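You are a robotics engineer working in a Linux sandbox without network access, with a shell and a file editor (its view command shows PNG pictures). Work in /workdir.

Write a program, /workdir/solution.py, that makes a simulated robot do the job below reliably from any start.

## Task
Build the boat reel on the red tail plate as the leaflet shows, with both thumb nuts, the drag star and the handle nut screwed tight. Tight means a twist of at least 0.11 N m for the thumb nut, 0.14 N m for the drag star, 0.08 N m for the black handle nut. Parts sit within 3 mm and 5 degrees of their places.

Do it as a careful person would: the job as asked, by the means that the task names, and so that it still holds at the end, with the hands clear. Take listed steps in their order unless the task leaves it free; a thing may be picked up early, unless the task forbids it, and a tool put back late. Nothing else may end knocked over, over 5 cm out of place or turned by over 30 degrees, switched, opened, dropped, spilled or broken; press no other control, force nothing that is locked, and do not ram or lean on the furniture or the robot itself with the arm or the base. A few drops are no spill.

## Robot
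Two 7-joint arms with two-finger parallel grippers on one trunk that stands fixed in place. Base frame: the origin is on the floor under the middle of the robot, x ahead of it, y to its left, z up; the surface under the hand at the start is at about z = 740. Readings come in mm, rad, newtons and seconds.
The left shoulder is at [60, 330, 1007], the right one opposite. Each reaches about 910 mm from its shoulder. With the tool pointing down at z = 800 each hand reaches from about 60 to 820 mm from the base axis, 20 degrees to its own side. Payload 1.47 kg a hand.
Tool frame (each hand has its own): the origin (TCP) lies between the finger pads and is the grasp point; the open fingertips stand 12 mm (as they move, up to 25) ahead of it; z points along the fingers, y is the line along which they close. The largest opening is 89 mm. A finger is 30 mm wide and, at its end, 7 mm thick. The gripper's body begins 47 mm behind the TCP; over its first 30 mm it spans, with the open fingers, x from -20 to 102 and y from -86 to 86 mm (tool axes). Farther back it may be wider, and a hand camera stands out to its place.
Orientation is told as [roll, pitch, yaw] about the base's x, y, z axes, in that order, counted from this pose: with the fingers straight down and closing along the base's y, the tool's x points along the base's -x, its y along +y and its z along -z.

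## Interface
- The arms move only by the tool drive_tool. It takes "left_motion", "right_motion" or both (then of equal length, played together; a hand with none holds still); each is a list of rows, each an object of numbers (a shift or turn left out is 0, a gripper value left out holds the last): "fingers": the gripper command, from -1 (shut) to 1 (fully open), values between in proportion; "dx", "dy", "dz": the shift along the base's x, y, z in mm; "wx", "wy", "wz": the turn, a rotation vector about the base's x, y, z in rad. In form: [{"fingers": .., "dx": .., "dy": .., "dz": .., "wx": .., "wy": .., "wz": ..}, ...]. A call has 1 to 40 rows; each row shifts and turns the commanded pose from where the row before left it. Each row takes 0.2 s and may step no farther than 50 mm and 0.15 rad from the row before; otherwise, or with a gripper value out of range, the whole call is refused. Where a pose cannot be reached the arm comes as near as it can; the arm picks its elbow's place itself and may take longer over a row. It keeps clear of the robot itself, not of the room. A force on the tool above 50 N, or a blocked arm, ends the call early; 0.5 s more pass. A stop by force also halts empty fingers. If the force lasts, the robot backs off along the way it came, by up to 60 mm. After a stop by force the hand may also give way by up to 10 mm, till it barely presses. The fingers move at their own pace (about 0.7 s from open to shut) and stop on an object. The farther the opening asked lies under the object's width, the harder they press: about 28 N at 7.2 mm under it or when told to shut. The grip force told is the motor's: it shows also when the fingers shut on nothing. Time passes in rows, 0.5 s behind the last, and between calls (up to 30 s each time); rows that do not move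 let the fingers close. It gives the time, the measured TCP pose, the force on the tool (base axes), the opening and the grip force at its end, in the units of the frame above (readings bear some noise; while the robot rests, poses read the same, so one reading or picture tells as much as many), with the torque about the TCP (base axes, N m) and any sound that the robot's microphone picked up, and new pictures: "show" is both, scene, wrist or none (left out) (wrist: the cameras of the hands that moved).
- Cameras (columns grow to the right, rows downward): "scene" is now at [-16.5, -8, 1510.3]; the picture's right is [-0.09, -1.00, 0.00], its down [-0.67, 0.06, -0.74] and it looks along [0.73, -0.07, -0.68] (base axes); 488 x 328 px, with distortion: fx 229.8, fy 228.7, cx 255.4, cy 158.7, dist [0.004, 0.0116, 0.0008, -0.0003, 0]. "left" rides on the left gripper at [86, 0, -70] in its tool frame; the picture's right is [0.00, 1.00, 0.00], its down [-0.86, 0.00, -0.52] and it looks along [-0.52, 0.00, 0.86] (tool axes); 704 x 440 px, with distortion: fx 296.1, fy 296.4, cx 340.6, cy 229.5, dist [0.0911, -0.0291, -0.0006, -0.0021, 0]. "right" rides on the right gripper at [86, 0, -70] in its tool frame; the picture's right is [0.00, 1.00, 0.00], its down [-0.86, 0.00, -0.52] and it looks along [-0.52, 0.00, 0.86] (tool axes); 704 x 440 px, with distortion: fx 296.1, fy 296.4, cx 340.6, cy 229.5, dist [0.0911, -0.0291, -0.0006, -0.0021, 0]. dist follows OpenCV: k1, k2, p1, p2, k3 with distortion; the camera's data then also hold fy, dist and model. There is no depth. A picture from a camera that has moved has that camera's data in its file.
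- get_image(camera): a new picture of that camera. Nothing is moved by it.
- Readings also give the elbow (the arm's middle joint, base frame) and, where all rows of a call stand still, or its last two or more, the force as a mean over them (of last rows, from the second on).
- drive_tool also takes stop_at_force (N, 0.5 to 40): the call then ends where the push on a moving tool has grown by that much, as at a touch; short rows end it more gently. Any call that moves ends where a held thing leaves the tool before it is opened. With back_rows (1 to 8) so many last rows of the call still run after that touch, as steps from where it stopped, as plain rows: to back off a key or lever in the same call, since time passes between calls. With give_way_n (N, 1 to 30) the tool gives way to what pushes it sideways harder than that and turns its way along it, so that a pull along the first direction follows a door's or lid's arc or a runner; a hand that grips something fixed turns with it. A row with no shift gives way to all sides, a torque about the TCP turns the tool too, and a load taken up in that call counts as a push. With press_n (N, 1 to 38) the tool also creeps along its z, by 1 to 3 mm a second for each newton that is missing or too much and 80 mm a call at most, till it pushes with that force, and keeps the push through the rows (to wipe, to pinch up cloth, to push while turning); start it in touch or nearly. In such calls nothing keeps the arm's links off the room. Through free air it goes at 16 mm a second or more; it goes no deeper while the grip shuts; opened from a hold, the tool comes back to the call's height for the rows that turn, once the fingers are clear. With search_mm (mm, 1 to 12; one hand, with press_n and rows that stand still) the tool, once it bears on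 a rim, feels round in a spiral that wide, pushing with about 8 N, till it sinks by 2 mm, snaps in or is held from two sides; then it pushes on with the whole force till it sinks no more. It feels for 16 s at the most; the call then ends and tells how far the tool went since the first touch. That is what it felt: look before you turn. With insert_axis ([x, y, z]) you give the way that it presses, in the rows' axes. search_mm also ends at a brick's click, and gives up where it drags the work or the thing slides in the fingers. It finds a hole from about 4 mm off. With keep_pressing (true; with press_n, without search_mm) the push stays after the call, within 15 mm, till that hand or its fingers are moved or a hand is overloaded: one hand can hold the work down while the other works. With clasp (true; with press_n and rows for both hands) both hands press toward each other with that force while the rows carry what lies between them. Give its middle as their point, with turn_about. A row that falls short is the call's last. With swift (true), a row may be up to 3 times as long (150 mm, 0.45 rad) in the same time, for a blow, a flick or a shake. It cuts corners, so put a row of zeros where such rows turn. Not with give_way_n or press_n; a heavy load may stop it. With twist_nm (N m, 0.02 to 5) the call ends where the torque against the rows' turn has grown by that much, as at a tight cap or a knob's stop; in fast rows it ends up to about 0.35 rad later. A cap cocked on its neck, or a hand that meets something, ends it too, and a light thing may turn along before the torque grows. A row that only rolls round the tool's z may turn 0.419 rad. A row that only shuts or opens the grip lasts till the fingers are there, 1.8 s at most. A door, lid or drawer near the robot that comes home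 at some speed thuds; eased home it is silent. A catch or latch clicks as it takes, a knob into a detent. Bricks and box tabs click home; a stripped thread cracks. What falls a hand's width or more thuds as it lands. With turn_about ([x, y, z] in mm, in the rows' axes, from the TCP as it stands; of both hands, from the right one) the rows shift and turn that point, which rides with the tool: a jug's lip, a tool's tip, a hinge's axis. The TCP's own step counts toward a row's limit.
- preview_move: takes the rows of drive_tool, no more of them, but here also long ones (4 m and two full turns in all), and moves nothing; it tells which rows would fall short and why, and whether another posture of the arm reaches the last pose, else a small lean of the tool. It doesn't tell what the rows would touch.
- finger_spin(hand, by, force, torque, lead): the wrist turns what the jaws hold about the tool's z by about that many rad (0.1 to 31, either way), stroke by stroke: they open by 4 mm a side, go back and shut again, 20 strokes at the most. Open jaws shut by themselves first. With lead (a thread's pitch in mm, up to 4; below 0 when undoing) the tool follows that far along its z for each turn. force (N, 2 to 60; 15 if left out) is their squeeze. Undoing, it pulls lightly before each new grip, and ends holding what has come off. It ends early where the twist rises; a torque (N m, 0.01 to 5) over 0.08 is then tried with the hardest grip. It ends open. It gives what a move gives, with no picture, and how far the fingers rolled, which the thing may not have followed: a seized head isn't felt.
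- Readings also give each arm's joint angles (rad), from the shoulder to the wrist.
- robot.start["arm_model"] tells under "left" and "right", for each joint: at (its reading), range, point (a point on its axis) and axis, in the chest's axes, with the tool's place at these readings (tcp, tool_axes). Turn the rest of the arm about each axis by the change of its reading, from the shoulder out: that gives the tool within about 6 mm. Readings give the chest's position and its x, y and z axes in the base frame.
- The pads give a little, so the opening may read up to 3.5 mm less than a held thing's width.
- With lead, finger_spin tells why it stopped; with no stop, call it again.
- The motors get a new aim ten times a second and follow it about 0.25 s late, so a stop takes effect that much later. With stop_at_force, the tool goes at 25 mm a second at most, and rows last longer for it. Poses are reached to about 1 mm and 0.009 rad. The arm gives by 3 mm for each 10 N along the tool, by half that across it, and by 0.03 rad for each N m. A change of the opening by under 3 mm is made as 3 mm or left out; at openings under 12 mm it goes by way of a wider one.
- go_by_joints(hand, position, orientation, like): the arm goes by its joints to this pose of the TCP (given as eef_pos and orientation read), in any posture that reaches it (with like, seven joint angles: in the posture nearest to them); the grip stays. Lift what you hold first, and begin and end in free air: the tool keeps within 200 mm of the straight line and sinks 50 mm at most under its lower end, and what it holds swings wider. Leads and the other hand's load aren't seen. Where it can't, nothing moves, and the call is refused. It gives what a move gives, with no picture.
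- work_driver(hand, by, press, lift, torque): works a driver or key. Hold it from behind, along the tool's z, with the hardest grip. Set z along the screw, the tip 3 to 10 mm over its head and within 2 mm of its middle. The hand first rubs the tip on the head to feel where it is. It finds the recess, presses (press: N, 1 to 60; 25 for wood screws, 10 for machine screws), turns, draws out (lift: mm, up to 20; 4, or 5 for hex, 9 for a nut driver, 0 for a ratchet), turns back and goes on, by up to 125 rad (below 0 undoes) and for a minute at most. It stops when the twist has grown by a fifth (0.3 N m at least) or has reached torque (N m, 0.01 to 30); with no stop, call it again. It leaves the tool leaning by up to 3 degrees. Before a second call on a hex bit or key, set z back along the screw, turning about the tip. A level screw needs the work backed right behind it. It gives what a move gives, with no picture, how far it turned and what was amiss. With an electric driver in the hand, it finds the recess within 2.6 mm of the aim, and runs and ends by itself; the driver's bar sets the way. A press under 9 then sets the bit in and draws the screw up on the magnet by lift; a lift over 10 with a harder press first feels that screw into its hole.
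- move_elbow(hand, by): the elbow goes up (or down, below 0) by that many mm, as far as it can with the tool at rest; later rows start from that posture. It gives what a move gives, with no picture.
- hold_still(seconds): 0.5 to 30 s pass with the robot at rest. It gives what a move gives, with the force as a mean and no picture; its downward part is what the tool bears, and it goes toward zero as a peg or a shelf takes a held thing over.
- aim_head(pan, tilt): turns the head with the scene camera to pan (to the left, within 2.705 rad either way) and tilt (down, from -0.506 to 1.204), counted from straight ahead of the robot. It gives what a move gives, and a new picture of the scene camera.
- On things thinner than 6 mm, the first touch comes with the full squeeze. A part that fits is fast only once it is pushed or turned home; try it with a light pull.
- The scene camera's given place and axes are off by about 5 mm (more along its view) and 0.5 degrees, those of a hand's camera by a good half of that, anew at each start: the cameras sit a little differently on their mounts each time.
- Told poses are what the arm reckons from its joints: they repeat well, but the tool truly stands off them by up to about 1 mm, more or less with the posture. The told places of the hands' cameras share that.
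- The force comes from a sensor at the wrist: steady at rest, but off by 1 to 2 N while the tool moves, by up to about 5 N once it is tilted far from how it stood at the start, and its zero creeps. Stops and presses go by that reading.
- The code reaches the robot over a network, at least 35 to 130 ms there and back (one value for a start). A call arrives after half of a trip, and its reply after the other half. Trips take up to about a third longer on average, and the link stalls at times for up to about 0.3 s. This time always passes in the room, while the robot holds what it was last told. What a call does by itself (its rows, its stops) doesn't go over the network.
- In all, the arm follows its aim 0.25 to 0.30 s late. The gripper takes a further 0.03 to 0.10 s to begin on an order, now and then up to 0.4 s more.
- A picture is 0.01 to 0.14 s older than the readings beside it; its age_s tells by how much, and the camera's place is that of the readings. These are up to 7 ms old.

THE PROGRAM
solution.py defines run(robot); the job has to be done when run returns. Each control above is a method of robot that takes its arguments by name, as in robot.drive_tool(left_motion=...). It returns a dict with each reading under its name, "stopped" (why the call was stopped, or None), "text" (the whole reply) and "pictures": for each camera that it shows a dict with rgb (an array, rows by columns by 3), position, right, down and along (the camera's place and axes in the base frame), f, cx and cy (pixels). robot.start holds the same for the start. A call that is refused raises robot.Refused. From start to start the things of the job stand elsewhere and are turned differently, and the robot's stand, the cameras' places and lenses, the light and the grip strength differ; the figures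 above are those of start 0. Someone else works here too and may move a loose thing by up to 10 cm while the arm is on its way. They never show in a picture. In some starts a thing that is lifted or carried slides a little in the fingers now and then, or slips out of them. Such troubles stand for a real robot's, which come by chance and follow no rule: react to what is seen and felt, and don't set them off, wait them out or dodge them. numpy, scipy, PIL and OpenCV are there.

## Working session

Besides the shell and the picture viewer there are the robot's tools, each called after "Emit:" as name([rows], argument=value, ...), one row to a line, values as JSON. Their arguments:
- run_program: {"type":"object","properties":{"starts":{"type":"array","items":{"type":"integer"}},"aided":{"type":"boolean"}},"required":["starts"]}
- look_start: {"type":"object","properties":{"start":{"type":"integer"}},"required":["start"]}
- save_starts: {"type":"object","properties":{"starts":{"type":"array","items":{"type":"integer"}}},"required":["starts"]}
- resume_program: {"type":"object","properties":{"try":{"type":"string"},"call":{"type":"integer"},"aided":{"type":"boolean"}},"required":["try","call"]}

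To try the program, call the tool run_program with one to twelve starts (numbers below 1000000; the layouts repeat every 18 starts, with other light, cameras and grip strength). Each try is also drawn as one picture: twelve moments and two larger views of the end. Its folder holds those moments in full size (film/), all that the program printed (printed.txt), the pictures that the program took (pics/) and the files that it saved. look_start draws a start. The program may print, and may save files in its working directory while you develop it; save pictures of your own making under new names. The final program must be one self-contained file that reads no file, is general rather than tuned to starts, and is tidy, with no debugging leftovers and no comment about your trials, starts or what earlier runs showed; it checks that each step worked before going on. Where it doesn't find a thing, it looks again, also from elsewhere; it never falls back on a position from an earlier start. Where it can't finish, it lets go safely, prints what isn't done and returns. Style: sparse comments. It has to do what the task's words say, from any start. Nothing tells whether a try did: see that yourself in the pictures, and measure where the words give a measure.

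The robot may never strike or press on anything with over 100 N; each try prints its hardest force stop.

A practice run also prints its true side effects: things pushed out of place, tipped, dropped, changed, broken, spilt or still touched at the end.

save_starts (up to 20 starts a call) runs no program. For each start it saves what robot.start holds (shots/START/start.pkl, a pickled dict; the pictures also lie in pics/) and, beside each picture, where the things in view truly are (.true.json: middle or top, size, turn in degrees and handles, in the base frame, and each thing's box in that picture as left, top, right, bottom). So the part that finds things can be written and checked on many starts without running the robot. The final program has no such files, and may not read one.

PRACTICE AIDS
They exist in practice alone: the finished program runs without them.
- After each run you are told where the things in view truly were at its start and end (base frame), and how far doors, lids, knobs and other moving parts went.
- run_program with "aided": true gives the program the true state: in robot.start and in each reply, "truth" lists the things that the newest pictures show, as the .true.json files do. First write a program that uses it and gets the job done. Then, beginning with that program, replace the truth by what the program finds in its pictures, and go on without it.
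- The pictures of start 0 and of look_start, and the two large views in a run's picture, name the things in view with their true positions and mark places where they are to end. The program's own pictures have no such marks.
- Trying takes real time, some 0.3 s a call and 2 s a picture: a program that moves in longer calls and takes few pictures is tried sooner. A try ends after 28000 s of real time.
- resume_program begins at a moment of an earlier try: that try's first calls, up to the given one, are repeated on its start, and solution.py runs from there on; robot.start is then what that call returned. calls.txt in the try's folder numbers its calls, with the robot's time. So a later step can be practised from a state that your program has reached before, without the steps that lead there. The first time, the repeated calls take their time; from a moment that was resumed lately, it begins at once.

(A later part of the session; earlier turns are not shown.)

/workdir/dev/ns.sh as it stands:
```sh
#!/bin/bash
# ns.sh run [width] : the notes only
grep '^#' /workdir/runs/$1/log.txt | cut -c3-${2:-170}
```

```bash
cd /workdir; dev/ns.sh 022_start57 | awk '/FIT side cover/{f=1} /FIT thumb/{f=0} f' | cut -c1-150; dev/ns.sh 022_start57 | grep REEL | head -14;  grep -h -c "^# peck" runs/022_start*/log.txt
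```

```text
FIT side cover call 159
INSPECT 1s side cover True [635.8 -431.0 755.0] t0 y93
PLAN 2s side cover right  c3.0 [662 -426 788 ln10 sp512 ro1.1] [693 -28 861 ln10 sp620 ro-1.3] goal z813 t0 tipz 24.0
PICK True
GRIP moved 0.9 0.7 0.0 0.0 0.0 -0.1 e0.82 n145 [690.9 -1.7 900.9] t0 y-1
REEL [690.3 -1.0 750.8] y-0.5
peck h16.1 at 1.0 -0.1 F 0.0 -0.1 1.0 STOP
peck h15.9 at -1.5 1.1 F 0.0 -0.1 1.0 STOP
peck h15.8 at 0.4 -0.1 F -0.3 0.0 1.4 STOP
peck h16.0 at 0.5 0.7 F -0.4 0.0 0.9 STOP
peck h15.8 at -2.0 0.4 F -0.1 -0.3 1.7 STOP
peck h15.4 at 0.6 -1.0 F 0.0 -0.1 -0.1 STOP
peck h15.4 at -1.0 0.3 F -0.1 -0.2 1.2 STOP
peck h16.2 at -0.4 -1.6 F -0.3 -0.4 1.4 STOP
peck h15.5 at -0.6 0.9 F -0.3 0.4 0.5 STOP
peck h16.2 at -1.6 -0.6 F 0.3 0.0 1.4 STOP
peck h15.6 at -1.0 -1.5 F -0.1 -0.1 -0.1 STOP
peck h15.1 at 0.5 1.3 F -0.3 0.2 1.4 STOP
peck h15.7 at -0.3 -2.3 F -0.1 -0.3 1.3 STOP
peck h15.4 at -1.1 -1.3 F 0.1 -0.1 1.4 STOP
peck h15.6 at -0.7 -1.6 F 0.0 -0.5 1.0 STOP
peck h15.5 at -0.2 -2.5 F -0.2 -0.1 1.3 STOP
peck h15.4 at -0.7 -1.1 F -0.3 -0.2 1.5 STOP
peck h15.6 at -0.7 -1.7 F -0.2 -0.3 1.6 STOP
peck h15.2 at 0.9 -2.6 F 0.2 0.0 1.0 STOP
peck h15.1 at -2.0 -0.4 F 0.0 -0.4 1.5 STOP
INSERT False h79.3
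GRIP moved 1.6 0.5 0.0 -0.0 -0.0 -0.1 e0.74 n140 [448.2 0.3 779.4] t0 y135
INSPECT 1s side cover True [449.9 0.9 755.0] t0 y136
PLAN 2s side cover right  c4.2 [478 15 786 ln0 sp466 ro2.2] [680 -30 859 ln0 sp620 ro0.1] goal z813 t0 tipz 21.0
PICK False
INSPECT 1s side cover True [450.1 0.7 755.0] t0 y135
PLAN 2s side cover right  c3.5 [466 20 790 ln15 sp424 ro1.2] [692 -26 863 ln15 sp614 ro-1.4] goal z813 t0 tipz 26.0
PICK True
GRIP moved 0.2 1.1 0.0 0.0 0.0 0.0 e0.79 n140 [690.2 0.0 901.0] t0 y-0
REEL [690.1 -1.2 750.8] y-0.6
peck h15.2 at -0.2 0.0 F -0.1 0.0 1.2 STOP
peck h12.2 at -0.4 0.9 F 0.0 -0.1 0.9 STOP
peck h14.9 at -1.0 0.4 F -0.4 0.0 1.3 STOP
peck h15.6 at 0.2 -0.3 F 0.0 0.0 1.1 STOP
peck h0.4 at 0.5 0.2 F 3.4 -0.4 1.9 
INSERT True h0.4
HEIGHT 0.7651185196884853 [690.1 -1.2 827.8] t0 y-1
REEL [689.9 -0.4 750.8] y-0.1
REEL [689.5 -0.1 750.8] y0.0
REEL [689.7 -0.1 750.8] y0.0
REEL [690.4 -0.0 750.8] y-0.0
REEL [690.2 0.2 750.8] y-0.1
REEL [690.4 -0.3 750.8] y-0.3
REEL [690.3 -0.1 750.8] y-0.4
REEL [689.0 0.1 750.8] y-0.4
REEL [689.9 -1.3 750.8] y-0.5
REEL [690.3 -1.0 750.8] y-0.5
REEL [690.1 -1.2 750.8] y-0.6
REEL [687.6 0.1 750.8] y-0.5
REEL [687.6 -0.1 750.8] y-0.4
REEL [689.4 0.5 750.9] y-0.3
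21
31
34
58
25
22
51
20
11
23
```

```bash
cd /workdir; ls; ls src dev; wc -l src/*; cat dev/wrap.py; cat dev/mkself.py; cat dev/build.py
```

```text
alltrue.txt
dev
pics
runs
shots
solution.py
src
start0
v
dev:
__pycache__
a1.py
build.py
cam0.py
collect.py
data.py
dims.py
ed.py
hov.py
lg.sh
load.py
mk.sh
mkself.py
ns.sh
p2.txt
phys.py
prep.py
rec.py
replay.py
scene.py
scenes.pkl
self_022.py
side.py
sol.py
up.py
wrap.py
xp.py

src:
a_geometry.py
b_models.py
c_vision.py
d_finding.py
e_arms.py
f_plans.py
g_bench.py
h_job.py
  208 src/a_geometry.py
  108 src/b_models.py
  207 src/c_vision.py
  225 src/d_finding.py
  177 src/e_arms.py
  256 src/f_plans.py
  211 src/g_bench.py
  366 src/h_job.py
 1758 total
"""Dev wrapper: logs calls and internal steps, checkpoints the Job, supports resume."""
import sys,os,pickle,time,json,traceback,shutil
for k in ('OMP_NUM_THREADS','OPENBLAS_NUM_THREADS'): os.environ[k]='1'
sys.path.insert(0,'/workdir/dev')
import numpy as np, cv2
cv2.setNumThreads(1)
import sol
from sol import *
from rec import Rec
np.set_printoptions(precision=1,suppress=True,linewidth=220)
TN={'spool':'yellow spool','foot':'reel foot','pillar':'frame pillar','bridge plate':'bridge plate','pinion':'steel pinion','main gear':'brass main gear','drag washer':'black drag washer','spacer':'brass spacer','side cover':'red side cover','thumb nut':'thumb nut','drag star':'drag star','crank':'crank handle','handle nut':'black handle nut'}
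R=None; TRUTH=[[]]; JOB=[None]
def note(*a): R.note('#',*a)
def f(v,d=1): return ' '.join('%.*f'%(d,a) for a in np.ravel(v))
def terr(p,T):
    if T is None: return 'None'
    c=apply(T,p.shape.centre); s='[%s] t%.0f y%.0f'%(f(c),np.degrees(tilt_of(T)),np.degrees(yaw_of(T)))
    ts=[t for t in TRUTH[0] if t['name']==TN[p.name]]
    if not ts: return s
    t=min(ts,key=lambda t:norm(t['centre']-c))
    return s+' TRUE d[%s] t%d y%d z%.0f'%(f(t['centre']-c),t['tilt'],np.degrees(wrap(np.radians(t['yaw']+(0 if p.spins==5 else 90)))),t['foot_top_z'][0])
def desc(arm,T):
    l,y=lean_and_yaw(T); sp,ro,be=arm.posture(T); return '[%s ln%.0f sp%.0f ro%.1f]'%(f(T[:3,3],0),np.degrees(norm(l)),sp,ro)
def state(j):
    ix=lambda p:None if p is None else j.parts.index(p)
    d={k:v for k,v in j.__dict__.items() if k not in('robot','parts','built','planks','arms','busy','views','rng')}
    return dict(d=d,poses=[p.pose for p in j.parts],built=[ix(p) for p in j.built],planks=[T for _,T in j.planks],busy=j.busy and j.busy.name,rng=j.rng,
        arms=[dict(aim=a.aim,fix=a.camera.fix,white=a.camera.white,held=ix(a.held),grip=a.grip) for a in j.arms])
def restore(j,s):
    j.__dict__.update(s['d']); j.rng=s['rng']
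    for p,T in zip(j.parts,s['poses']): p.pose=T
    j.built=[j.parts[i] for i in s['built']]; j.planks=list(zip(PLANKS.values(),s['planks']))
    for a,t in zip(j.arms,s['arms']):
        a.aim,a.grip=t['aim'],t['grip']; a.camera.fix,a.camera.white=t['fix'],t['white']; a.held=None if t['held'] is None else j.parts[t['held']]
        if a.name==s['busy']: j.busy=a
def hook(cls,name,after=None,before=None):
    if not hasattr(cls,name): return
    g=getattr(cls,name)
    def h(*a,**k):
        b=before(*a,**k) if before else None; t=time.process_time()
        r=g(*a,**k)
        if after:
            try: after(r,b,time.process_time()-t,*a,**k)
            except Exception: note('hook error',name,traceback.format_exc())
        return r
    setattr(cls,name,h)
def ck(j,p):
    R.tag=p.name.replace(' ','_'); pickle.dump(state(j),open('ck%d.pkl'%R.n,'wb')); note('FIT',p.name,'call',R.n)
    if len(j.built)>=STOP[0]: raise Stuck('dev stop')
STOP=[99]
def take(j,reply):
    if reply.get('pictures') and 'truth' in reply: TRUTH[0]=reply['truth']
    if 'out of reach' in reply['text']: note('REACH',[f(a.joints,2) for a in j.arms if a is j.busy])
def tail_err(j):
    ts=[t for t in TRUTH[0] if t['name']=='tail plate']
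    return '[%s] y%.1f'%(f(j.tail[:3,3]),np.degrees(yaw_of(j.tail)))+(' TRUE %s y%d z%d'%(f(np.array(ts[0]['centre'][:2])+[0,6],0),ts[0]['yaw']+90,ts[0]['foot_top_z'][0]) if ts else '')
hook(Job,'fit',before=ck)
hook(Rig,'take',before=take)
hook(Job,'survey',lambda r,b,t,j:[note('SURVEY %.0fs'%t,tail_err(j),*[f(a.camera.fix*[1,1,1,1e3,1e3,1e3,1e3]) for a in j.arms])]+[note('  ',p.name,terr(p,p.pose)) for p in j.parts])
hook(Job,'inspect',lambda r,b,t,j,p:note('INSPECT %.0fs'%t,p.name,r,terr(p,p.pose)))
hook(Job,'plan',lambda P,b,t,j,p,*a:note('PLAN NONE') if not P else note('PLAN %.0fs'%t,p.name,P.arm.name,'PARK' if P.parks else '','c%.1f'%P.cost,desc(P.arm,P.start@P.grasp),desc(P.arm,P.goal@P.grasp),'goal z%.0f t%.0f'%(P.goal[2,3],np.degrees(tilt_of(P.goal))),'tipz %.1f'%apply(P.grasp,(0,0,tip_of(p.width)))[2]))
hook(Job,'pick',lambda r,b,t,j,p,P:note('PICK',r))
hook(Job,'go',lambda r,b,t,j,a,T,*x,**k:r or note('GO FAILED',desc(a,T),f(a.joints,2)))
hook(Job,'refit_grip',lambda r,b,t,j,a,*x:note('GRIP moved',f(twist_of(inv(b)@a.grip)*[1,1,1,57,57,57]),'e%.2f n%.0f'%edge_fit(a.held.shape,a.tool@a.grip,j.views),terr(a.held,a.tool@a.grip)),lambda j,a,*x:a.grip)
hook(Job,'refit_reel',lambda r,b,t,j,*x:note('REEL',tail_err(j)))
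hook(Job,'insert',lambda r,b,t,j,a,L:note('INSERT',r,a.held and 'h%.1f'%(inv(j.tail@a.held.seat)@a.tool@a.grip)[2,3]))
hook(Job,'height_on_rod',lambda r,b,t,j,p,*a:note('HEIGHT',r,terr(p,p.pose)))
hook(Job,'screw',lambda r,b,t,j,p,*a:note('SCREWED',r,terr(p,p.pose)))
hook(Job,'bites',lambda r,b,t,j,a,w,o:note('BITES',r,'w%.1f'%w[2],o))
hook(Job,'caught',lambda r,b,t,j,a,w:note('CAUGHT',r,'h%.1f'%(inv(j.tail@a.held.seat)@a.tool@a.grip)[2,3]))
def slid(r,b,t,j,a,goal,step,force=None,**k):
    if step==1.2 and a.held: note('peck h%.1f'%(inv(j.tail@a.held.seat)@a.tool@a.grip)[2,3],'at',f(((inv(j.tail@a.held.seat)@a.tool@a.grip))[:2,3]),'F',f(a.force),'' if r else 'STOP')
hook(Job,'slide',slid)
hook(Job,'crank_yaw',lambda r,b,t,j,p:note('CRANK %.1f %.0fs'%(np.degrees(r),t),terr(p,p.pose),tail_err(j)))
def skew(deg):
    g=Job.insert
    Job.insert=lambda j,a,L:g(j,a,L@turn(z=np.radians(deg)) if a.held.name=='crank' else L)
    h=Job.height_on_rod
    def hr(j,p,x):
        if p.name!='crank': return h(j,p,x)
        s=p.seat; p.seat=s@turn(z=np.radians(deg)); r=h(j,p,x); p.seat=s; return r
    Job.height_on_rod=hr
hook(Job,'stroke',lambda r,b,t,j,a,ax,an,st,*x,**k:note('stroke %.2f/%.2f'%(r,an),st,k.get('twist_nm',''),'STOP' if j.stopped else '',f(ax[:2]),'F',f(a.force)))
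hook(Job,'tighten',lambda r,b,t,j,*a:note('TIGHTEN %.2f rad %.3f'%r))
def traced(name):
    g=getattr(Job,name)
    def h(j):
        try: return g(j)
        except Exception: note(traceback.format_exc()); raise
    setattr(Job,name,h)
traced('build'); traced('finish')
hook(sol,'plan_strokes',lambda S,b,t,p,seat,*a:note('STROKES',S and (S[0].name,'%.0f deg'%np.degrees(S[2]-S[3]),desc(S[0],seat@turn(z=S[2])@S[1]))))
def main(robot,ckpt=None,stop=99,skews={}):
    global R
    n=int(os.getcwd().split('start')[-1].split('/')[0] or 0)
    if n in skews: skew(skews[n])
    STOP[0]=stop
    R=Rec(robot,int(ckpt.split('/ck')[1]) if ckpt else 0)
    if ckpt:
        R.start={**robot.start,'pictures':pickle.load(open('/workdir/shots/0/start.pkl','rb'))['pictures']}
        hook(Job,'__init__',lambda r,b,t,j,*a:restore(j,pickle.load(open('/workdir/runs/%s.pkl'%ckpt,'rb'))))
    try: sol.run(R)
    except Exception: note(traceback.format_exc()); print(traceback.format_exc()[-600:])
    note('END cpu %.0f'%time.process_time())
"""Writes a self-contained solution.py with the logging wrapper embedded."""
import sys; sys.path.insert(0,'/workdir/dev')
from build import build
sol=build(); rec=open('/workdir/dev/rec.py').read(); wrap=open('/workdir/dev/wrap.py').read().replace("sys.path.insert(0,'/workdir/dev')\n","")
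rec=rec[:rec.index('def stream')]
a=wrap.index('    if ckpt:\n'); b=wrap.index('    try: sol.run(R)'); wrap=wrap[:a]+wrap[b:]
open('/workdir/solution.py','w').write(f'''import os, sys, types
for k in ('OMP_NUM_THREADS','OPENBLAS_NUM_THREADS'): os.environ[k]='1'
def load(name, source):
    sys.modules[name] = module = types.ModuleType(name)
    exec(compile(source, name, 'exec'), module.__dict__)
    return module
load('sol', {sol!r})
load('rec', {rec!r})
wrap = load('wrap', {wrap!r})
def run(robot): wrap.main(robot,{sys.argv[1] if sys.argv[1:] else ''})
''')
import glob
def build(path='/workdir/dev/sol.py'):
    s='\n'.join(open(f).read() for f in sorted(glob.glob('/workdir/src/*.py')))
    open(path,'w').write(s); return s
if __name__=='__main__': build()
```

```bash
cd /workdir; cat src/h_job.py
```

```text
# ---------------------------------------------------------------- the job

FIRST_TURN = 1.6    # rad that a nut is turned to start it
LAST_TURN = 1.7     # rad that the hand turns on, at most, once a nut has borne its twist
BEARING = 0.055     # a twist that a running nut doesn't put up


class Job(Bench):
    def build(self):
        self.survey()
        for part in self.parts:
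            self.fit(part)
        self.square_crank()

    def fit(self, part):
        """Puts a part in its place, however often it has to be found and taken anew."""
        shunned, height, parked = [], None, 0
        for _ in range(14):
            if height is None:
                self.find(part)
            plan, height = self.plan(part, shunned, parked), None
            if not plan:
                part.pose = None
            elif not self.pick(part, plan):
                shunned.append(plan.start @ plan.grasp)
            elif plan.parks:
                parked += 1
                self.set_down(plan.arm, plan.goal)
            else:
                shunned.append(plan.start @ plan.grasp)
                height = self.deliver(part, plan)
                if height is not None and (self.screw(part, height) if part.thread else abs(height) < 2):
                    return self.built.append(part)
                if part.thread:
                    height = None
        raise Stuck(f"the {part.name} won't go into its place")

    def deliver(self, part, plan):
        """Takes a held part to its rods. Returns how far over its seat it is left there; None if it is elsewhere."""
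        arm, seat = plan.arm, self.tail @ part.seat
        if self.insert(arm, inv(self.tail) @ plan.goal):
            if part.thread:
                self.let_go_of_nut(arm)
                return part.thread.travel
            self.release(arm)
            return self.height_on_rod(part, (part.pose - seat)[2, 3])
        self.put_aside(arm)
        return self.height_on_rod(part, part.rise - 8) if norm((part.pose - seat)[:2, 3]) < 10 else None

    # ------------------------------------------------------------ picking and placing

    def plan(self, part, shunned, parked):
        """The best way straight to the part's seat or, if that is much worse, to a spot where it stands better."""
        room, seat, spot = self.room(part), self.tail @ part.seat, self.free_spot(part)
        steepest = 25 if part.thread else 60
        direct = plan_move(part, self.choice(), room, partial(to_seat, part, seat, room.near(seat[:3, 3], 330)),
                           np.radians(np.arange(-steepest, steepest + 1, 5)), shunned, 25)
        if direct and (direct.cost < 9 + 4 * parked or tilt_of(part.pose) < 0.1 and norm(part.pose[:3, 3] - spot) < 80):
            return direct
        best, limit = direct, direct.cost - 7 if direct else 35
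        for aside in (0, 250, -250):
            spot = self.free_spot(part, aside)
            staged = plan_move(part, self.choice(), room, partial(to_table, part, spot, room.near(spot, 330)),
                               np.radians(np.arange(-180, 180, 6)), shunned, limit)
            if staged:
                best, staged.parks, limit = staged, True, staged.cost - 2
                if tilt_of(staged.goal) < 1:
                    break
        return best

    def pick(self, part, plan):
        """Grasps and lifts the part. Returns whether it is held."""
        arm, opening = plan.arm, part.width + SPARE + 3
        if not self.go(arm, plan.start @ plan.grasp @ shift(z=-BACK), opening, look=True):
            return False
        blockers = self.blockers(part)
        start = refine(part.shape, plan.start, self.views, [1, 1, 0.1, 1e-4, 1e-4, 0.01 if part.spins else 1e-4],
                       blockers, (4, 3))
        share, count = edge_fit(part.shape, start, self.views, blockers)
        if share < 0.35 and count > 15:
            return False
        goal = start @ plan.grasp
        if self.slide(arm, goal @ shift(z=-22), 5, 5):
            arm.trim()
            self.slide(arm, goal, 2.5, 4)
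        error = (inv(arm.tool) @ goal)[:3, 3]
        if norm(error) < 3:
            self.fingers(arm, 0)
            if abs(arm.opening - part.width) < 3.5:
                arm.held, arm.grip, part.pose = part, shift(error[0], 0, error[2]) @ inv(plan.grasp), None
                self.slide(arm, shift(z=35) @ arm.aim, 5)
                return self.holding(arm)
            self.fingers(arm, max(opening, arm.opening + 6))
        self.slide(arm, goal @ shift(z=-BACK), 10)
        return False

    def holding(self, arm):
        """Whether the load is still there; if not, it is to be looked for under the hand."""
        part = arm.held
        if part and not part.fills(arm.opening):
            T = arm.tool @ arm.grip
            part.pose, arm.held = shift(z=TABLE + 15 - apply(T, part.shape.centre)[2]) @ T, None
            self.slide(arm, shift(z=30) @ arm.aim, 10, look=True)
        return arm.held is not None

    def release(self, arm):
        part, arm.held = arm.held, None
        part.pose = arm.tool @ arm.grip
        self.fingers(arm, part.width + SPARE)
        self.slide(arm, arm.aim @ shift(z=-BACK), 7, look=True)

    def set_down(self, arm, goal):
        if self.go(arm, shift(z=25) @ goal @ inv(arm.grip), look=True):
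            self.refit_grip(arm)
            self.slide(arm, shift(z=25) @ goal @ inv(arm.grip), 5)
            self.slide(arm, shift(z=-1) @ goal @ inv(arm.grip), 2, 3)
            if self.holding(arm):
                self.release(arm)
        elif self.holding(arm):
            self.slide(arm, shift(z=TABLE - arm.aim[2, 3]) @ arm.aim, 4, 3)
            self.release(arm)

    def put_aside(self, arm):
        if self.holding(arm):
            part, spot = arm.held, self.free_spot(arm.held)
            goal = to_table(part, spot, self.room(), arm, arm.tool @ arm.grip, inv(arm.grip))[1]
            self.set_down(arm, shift(*spot) if goal is None else goal)

    def refit_grip(self, arm, trust=0.25):
        """Sees how the load sits in the fingers; that it slid or tipped there must fit better by trust."""
        part, T = arm.held, arm.tool @ arm.grip
        closing, spin = arm.grip[1, :3], 0.003 if part.spins else 1e-4
        frame = T @ shift(*part.grip[:2], np.mean(part.grip[2:])) @ turn(z=np.arctan2(-closing[0], closing[1]))
        best = refine(part.shape, T, self.views, [0.6, 0.3, 0.05, 1e-4, 1e-4, spin], frame=frame)
        bar = edge_fit(part.shape, best, self.views)[0] + trust
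        for slid, tipped in itertools.product((0, 3, 6), (0, -0.12, 0.12)) if bar < 0.85 else ():
            start = frame @ shift(z=-slid) @ turn(y=tipped) @ inv(frame) @ T
            P = refine(part.shape, start, self.views, [1.5, 0.3, 0.7, 0.004, 0.06, 5 * spin], frame=frame)
            bar, best = max((bar, best), (edge_fit(part.shape, P, self.views)[0], P), key=lambda option: option[0])
        arm.grip = inv(arm.tool) @ best

    # ------------------------------------------------------------ seating

    def insert(self, arm, local):
        """Slides the load down its rods to this pose in the tail's frame, feeling round wherever it sticks."""
        part = arm.held
        tip, end = part.tip - local[2, 3], part.thread.travel if part.thread else 0

        def tool(height, nudge, yaw=0):
            return shift(*nudge, height) @ self.tail @ local @ about((*part.grip[:2], 0), turn(z=yaw)) @ inv(arm.grip)

        if not self.go(arm, tool(tip + 8, (0, 0)), look=True):
            return False
        height, lowest, misses = tip + 4, tip, 0
        while misses < 20 and self.holding(arm):
            on_rod = lowest < tip
            if not on_rod and misses in (0, 10):
                self.refit_grip(arm, 0.05 if misses else 0.25)
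                self.refit_reel(self.views, [(part.shape, arm.tool @ arm.grip)])
                middle, k = np.zeros(2), 0
            nudge = middle + (0.55 if on_rod else 0.9) * np.sqrt(k) * np.array([np.cos(2.4 * k), np.sin(2.4 * k)])
            yaw = 0.022 * (0, 1, -1, 0, 2, -2)[misses % 6] * (part.shape is COVER)
            self.slide(arm, tool(height, nudge, yaw), 3)
            if not on_rod:
                arm.trim()
                self.slide(arm, tool(height - 1, nudge, yaw), 3)
                free = arm.force
            self.slide(arm, tool(end - 2.5, nudge, yaw), 1.2, min(4 + misses, 8) if on_rod else 3.5)
            height = (inv(self.tail @ local) @ arm.tool @ arm.grip)[2, 3]
            if height > tip + 2.5:
                arm.grip, height = inv(arm.tool) @ shift(z=tip - height) @ arm.tool @ arm.grip, tip
            may_drop = misses > 7 and height < tip - 8 and part.spins != 1
            if height < end + (2.8 if part.thread else 3.5) or may_drop:
                if not part.thread or self.bites(arm, free, height < tip - 6):
                    return self.holding(arm)
            elif height < lowest - 2.5:
                lowest, middle, misses, k = height, nudge, 0, 0
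            if not self.holding(arm):
                break
            height, misses, k = height + (2.5 if lowest < tip else 4), misses + 1, k + 1
            self.slide(arm, tool(height, nudge, yaw), 2, look=misses == 10)
            push = (arm.force - free)[:2]
            if lowest < tip and norm(push) > 1.5:
                middle, k = nudge + unit(push) * min(0.35 * norm(push), 1.1), 0
        if arm.held:
            self.slide(arm, shift(z=tip + 15 - height) @ arm.aim, 4)
        return False

    def caught(self, arm, free):
        """Whether a rod holds the load against a light push to either side."""
        rest, pushes = shift(z=0.3 * (arm.force - free)[2]) @ arm.aim, []
        for side in (-1, 1):
            self.slide(arm, shift(0, 2.5 * side, 0.7) @ rest, 1.3)
            pushes.append(side * (free - arm.force)[1])
        self.slide(arm, rest, 1.3)
        return min(pushes) > 1.2

    def bites(self, arm, free, on_rod):
        """Starts a nut on its thread, and tries it with a light pull."""
        on_rod = on_rod or self.caught(arm, free)
        axis = (arm.tool @ arm.grip)[:3, 3]
        self.stroke(arm, axis, FIRST_TURN, 0.13, 1)
        if on_rod:
            return True
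        self.slide(arm, shift(z=2 + 0.3 * (arm.force - free)[2]) @ arm.aim, 1)
        if arm.force[2] < free[2] - 1.2:
            return self.slide(arm, shift(z=-2) @ arm.aim, 1)
        self.stroke(arm, axis, -FIRST_TURN, 0.13)
        return False

    def height_on_rod(self, part, highest):
        """How far over its seat the pictures show a part; None if they don't show it on its rods."""
        views, blockers = list(self.views), self.blockers(part)
        seat = self.tail @ part.seat
        seat = seat @ turn(z=yaw_of(inv(seat) @ part.pose) * (part.spins != 1))
        for _ in range(3):
            options = []
            for height in np.arange(0, max(highest, 0) + 4, 3):
                T = refine(part.shape, shift(z=height) @ seat, views, [0.4, 0.4, 1, 0.01, 0.01, 0.01], blockers, (3,))
                options.append((edge_fit(part.shape, T, views, blockers)[0] + 0.1 * (height == 0), T))
            share, T = max(options, key=lambda option: option[0])
            height = (inv(seat) @ T)[2, 3]
            if share > 0.55 and (abs(height) < 2 or len(views) > 2):
                part.pose = shift(z=height * (abs(height) >= 2)) @ seat
                return height
            self.view(apply(seat, part.shape.centre), 150, views, but=part)
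        part.pose = None
        self.update(views)
        return None

    # ------------------------------------------------------------ screwing

    def stroke(self, arm, axis, angle, step, sink=0, **options):
        """Turns the hand clockwise about an upright axis. Returns the angle that it went."""
        start, before, count = arm.aim, arm.tool, int(abs(angle) / step) + 1
        path = [shift(z=-sink * u) @ about(axis, turn(z=-angle * u)) @ start for u in np.arange(1, count + 1) / count]
        self.drive({arm: path + path[-1:]}, swift=step > 0.14, **options)
        return angle / 2 + wrap(yaw_of(before @ inv(arm.tool)) - angle / 2)

    def let_go_of_nut(self, arm):
        part, arm.held = arm.held, None
        seat = self.tail @ part.seat
        part.pose = shift(z=part.thread.travel) @ seat @ turn(z=yaw_of(inv(seat) @ arm.tool @ arm.grip))
        self.fingers(arm, part.width + SPARE)
        self.slide(arm, shift(z=part.rise) @ arm.aim, 6)

    def screw(self, part, height):
        """Screws home a nut that stands this high on its thread. Returns whether it has stayed on its rod."""
        for _ in range(3):
            if self.run_down(part, height, *self.reach_for_nut(part)):
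                return True
            height = self.height_on_rod(part, part.thread.travel)
            if height is None:
                return False
            height -= 1.5
        self.loose.append(part)
        return True

    def reach_for_nut(self, part):
        """Brings a hand over a nut. Returns the arm, its grasp, its yaw, and the yaws that a stroke runs between."""
        seat = self.tail @ part.seat
        strokes = plan_strokes(part, seat, self.choice(), self.room(part).near(seat[:3, 3], 330))
        if not strokes:
            raise Stuck(f"there is no room to turn the {part.name}")
        arm, grasp, first, last = strokes
        yaw = first - (first - yaw_of(inv(seat) @ part.pose)) % part.pace
        if not self.go(arm, shift(z=part.rise) @ seat @ turn(z=yaw) @ grasp, part.width + SPARE, look=True):
            raise Stuck(f"the {part.name} is out of reach")
        self.refit_reel(self.views, [(part.shape, part.pose)])
        return arm, grasp, yaw, first, last

    def run_down(self, part, height, arm, grasp, yaw, first, last):
        """Turns a nut home, stroke by stroke. Returns whether it bore the twist that makes it tight."""
        thread, seat = part.thread, self.tail @ part.seat
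        left, firm, extra = 2 * pi * thread.turns * height / thread.travel - FIRST_TURN, False, 0
        self.slide(arm, seat @ turn(z=yaw) @ grasp, 2, 4)
        while firm or left > -6 * pi:
            free, idle = arm.force, arm.twist(seat[:3, 3])
            self.fingers(arm, 0)
            if not part.fills(arm.opening):
                self.fingers(arm, part.width + SPARE)
                break
            seat[:2, 3] += np.clip(0.08 * (arm.force - free)[:2], -0.5, 0.5)
            if firm:
                angle, twist = self.tighten(arm, seat[:3, 3], min(yaw - last, LAST_TURN), thread.twist, idle)
                firm = twist > BEARING
                extra = firm * (extra + angle if twist < thread.twist else LAST_TURN)
            else:
                step = 0.05 if left - (yaw - last) < 0.5 * pi else 0.28
                angle = self.stroke(arm, seat[:3, 3], yaw - last, step, twist_nm=thread.least + 0.02)
                firm = bool(self.stopped)
            left, yaw, bound = left - angle, yaw - angle, arm.force
            self.fingers(arm, part.width + SPARE)
            if extra > LAST_TURN - 0.2:
                break
            seat[:2, 3] += np.clip(0.05 * (bound - arm.force)[:2], -0.5, 0.5)
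            back = (first - yaw) // part.pace * part.pace * (not firm or yaw - last < LAST_TURN)
            arm.trim()
            self.fly({arm: [seat @ turn(z=yaw + u * back) @ grasp for u in np.linspace(0, 1, int(back / 0.36) + 2)]})
            yaw += back
        part.pose = self.tail @ part.seat @ turn(z=yaw)
        self.slide(arm, shift(z=part.rise + 10) @ arm.aim, 6)
        return extra > 0

    def tighten(self, arm, axis, most, twist, idle):
        """Turns a nut on in short steps, till it bears this twist at rest or the pads have slipped round it.

        A stop by twist springs back and eases the nut. Returns the angle and the greatest twist.
        """
        angle = borne = 0
        while angle < most - 0.08 and borne < twist and (angle < 0.6 or borne > BEARING):
            angle += max(self.stroke(arm, axis, 0.08, 0.05), 0.02)
            borne = max(borne, arm.twist(axis) - idle)
        return angle, borne

    # ------------------------------------------------------------ ending

    def crank_yaw(self, crank):
        """How far the pictures show the crank turned from its place."""
        views = []
        for _ in range(2):
            self.view(apply(crank.pose, CRANK.centre), 160, views, but=crank)
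        self.refit_reel(views)
        seat, blockers = self.tail @ crank.seat, self.blockers(crank)
        fits = [refine(CRANK, seat @ T, views, [0.4, 0.4, 0.5, 0.01, 0.03, 0.06], blockers, (5, 3), seat) for T in yaws(60)]
        yaw = yaw_of(inv(seat) @ max(fits, key=lambda T: edge_fit(CRANK, T, views, blockers)[0]))
        crank.pose = seat @ turn(z=yaw)
        return yaw

    def square_crank(self):
        """Where the crank has swung aside, nudges it back by its knob."""
        crank = self.parts[-2]
        for _ in range(12):
            yaw = self.crank_yaw(crank)
            if abs(yaw) < 0.05:
                return
            seat, room = self.tail @ crank.seat, self.room(crank)
            aim = yaw - np.clip(yaw, -0.4, 0.4)
            tools = [seat @ turn(z=aim) @ shift(*KNOB, 45) @ T @ DOWN for T in yaws(2)]
            _, arm, T = min(((extra + arm.strain(T) + way_cost(arm, T, room, Hand(17, 70)), arm, T)
                             for arm, extra in self.choice() for T in tools), key=lambda option: option[0])
            if self.go(arm, T @ shift(z=-35), 70) and self.slide(arm, T, 3, 4):
                self.fingers(arm, 17)
                self.fingers(arm, 40)
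                crank.pose = seat @ turn(z=aim)
            self.slide(arm, shift(z=35) @ arm.aim, 7)
        raise Stuck("the crank won't point the way that the leaflet shows")

    def finish(self):
        for arm in self.arms:
            self.put_aside(arm)
        self.retire()


def run(robot):
    job = Job(robot)
    try:
        job.build()
        print("The reel is built.", *[f"The {part.name} isn't tight." for part in job.loose])
    except Exception as reason:
        print(f"Stopped: {reason}. Not fitted:", ", ".join(p.name for p in job.parts if p not in job.built) or "none")
    try:
        job.finish()
    except Exception as reason:
        print(f"The hands could not be taken clear: {reason}")
```

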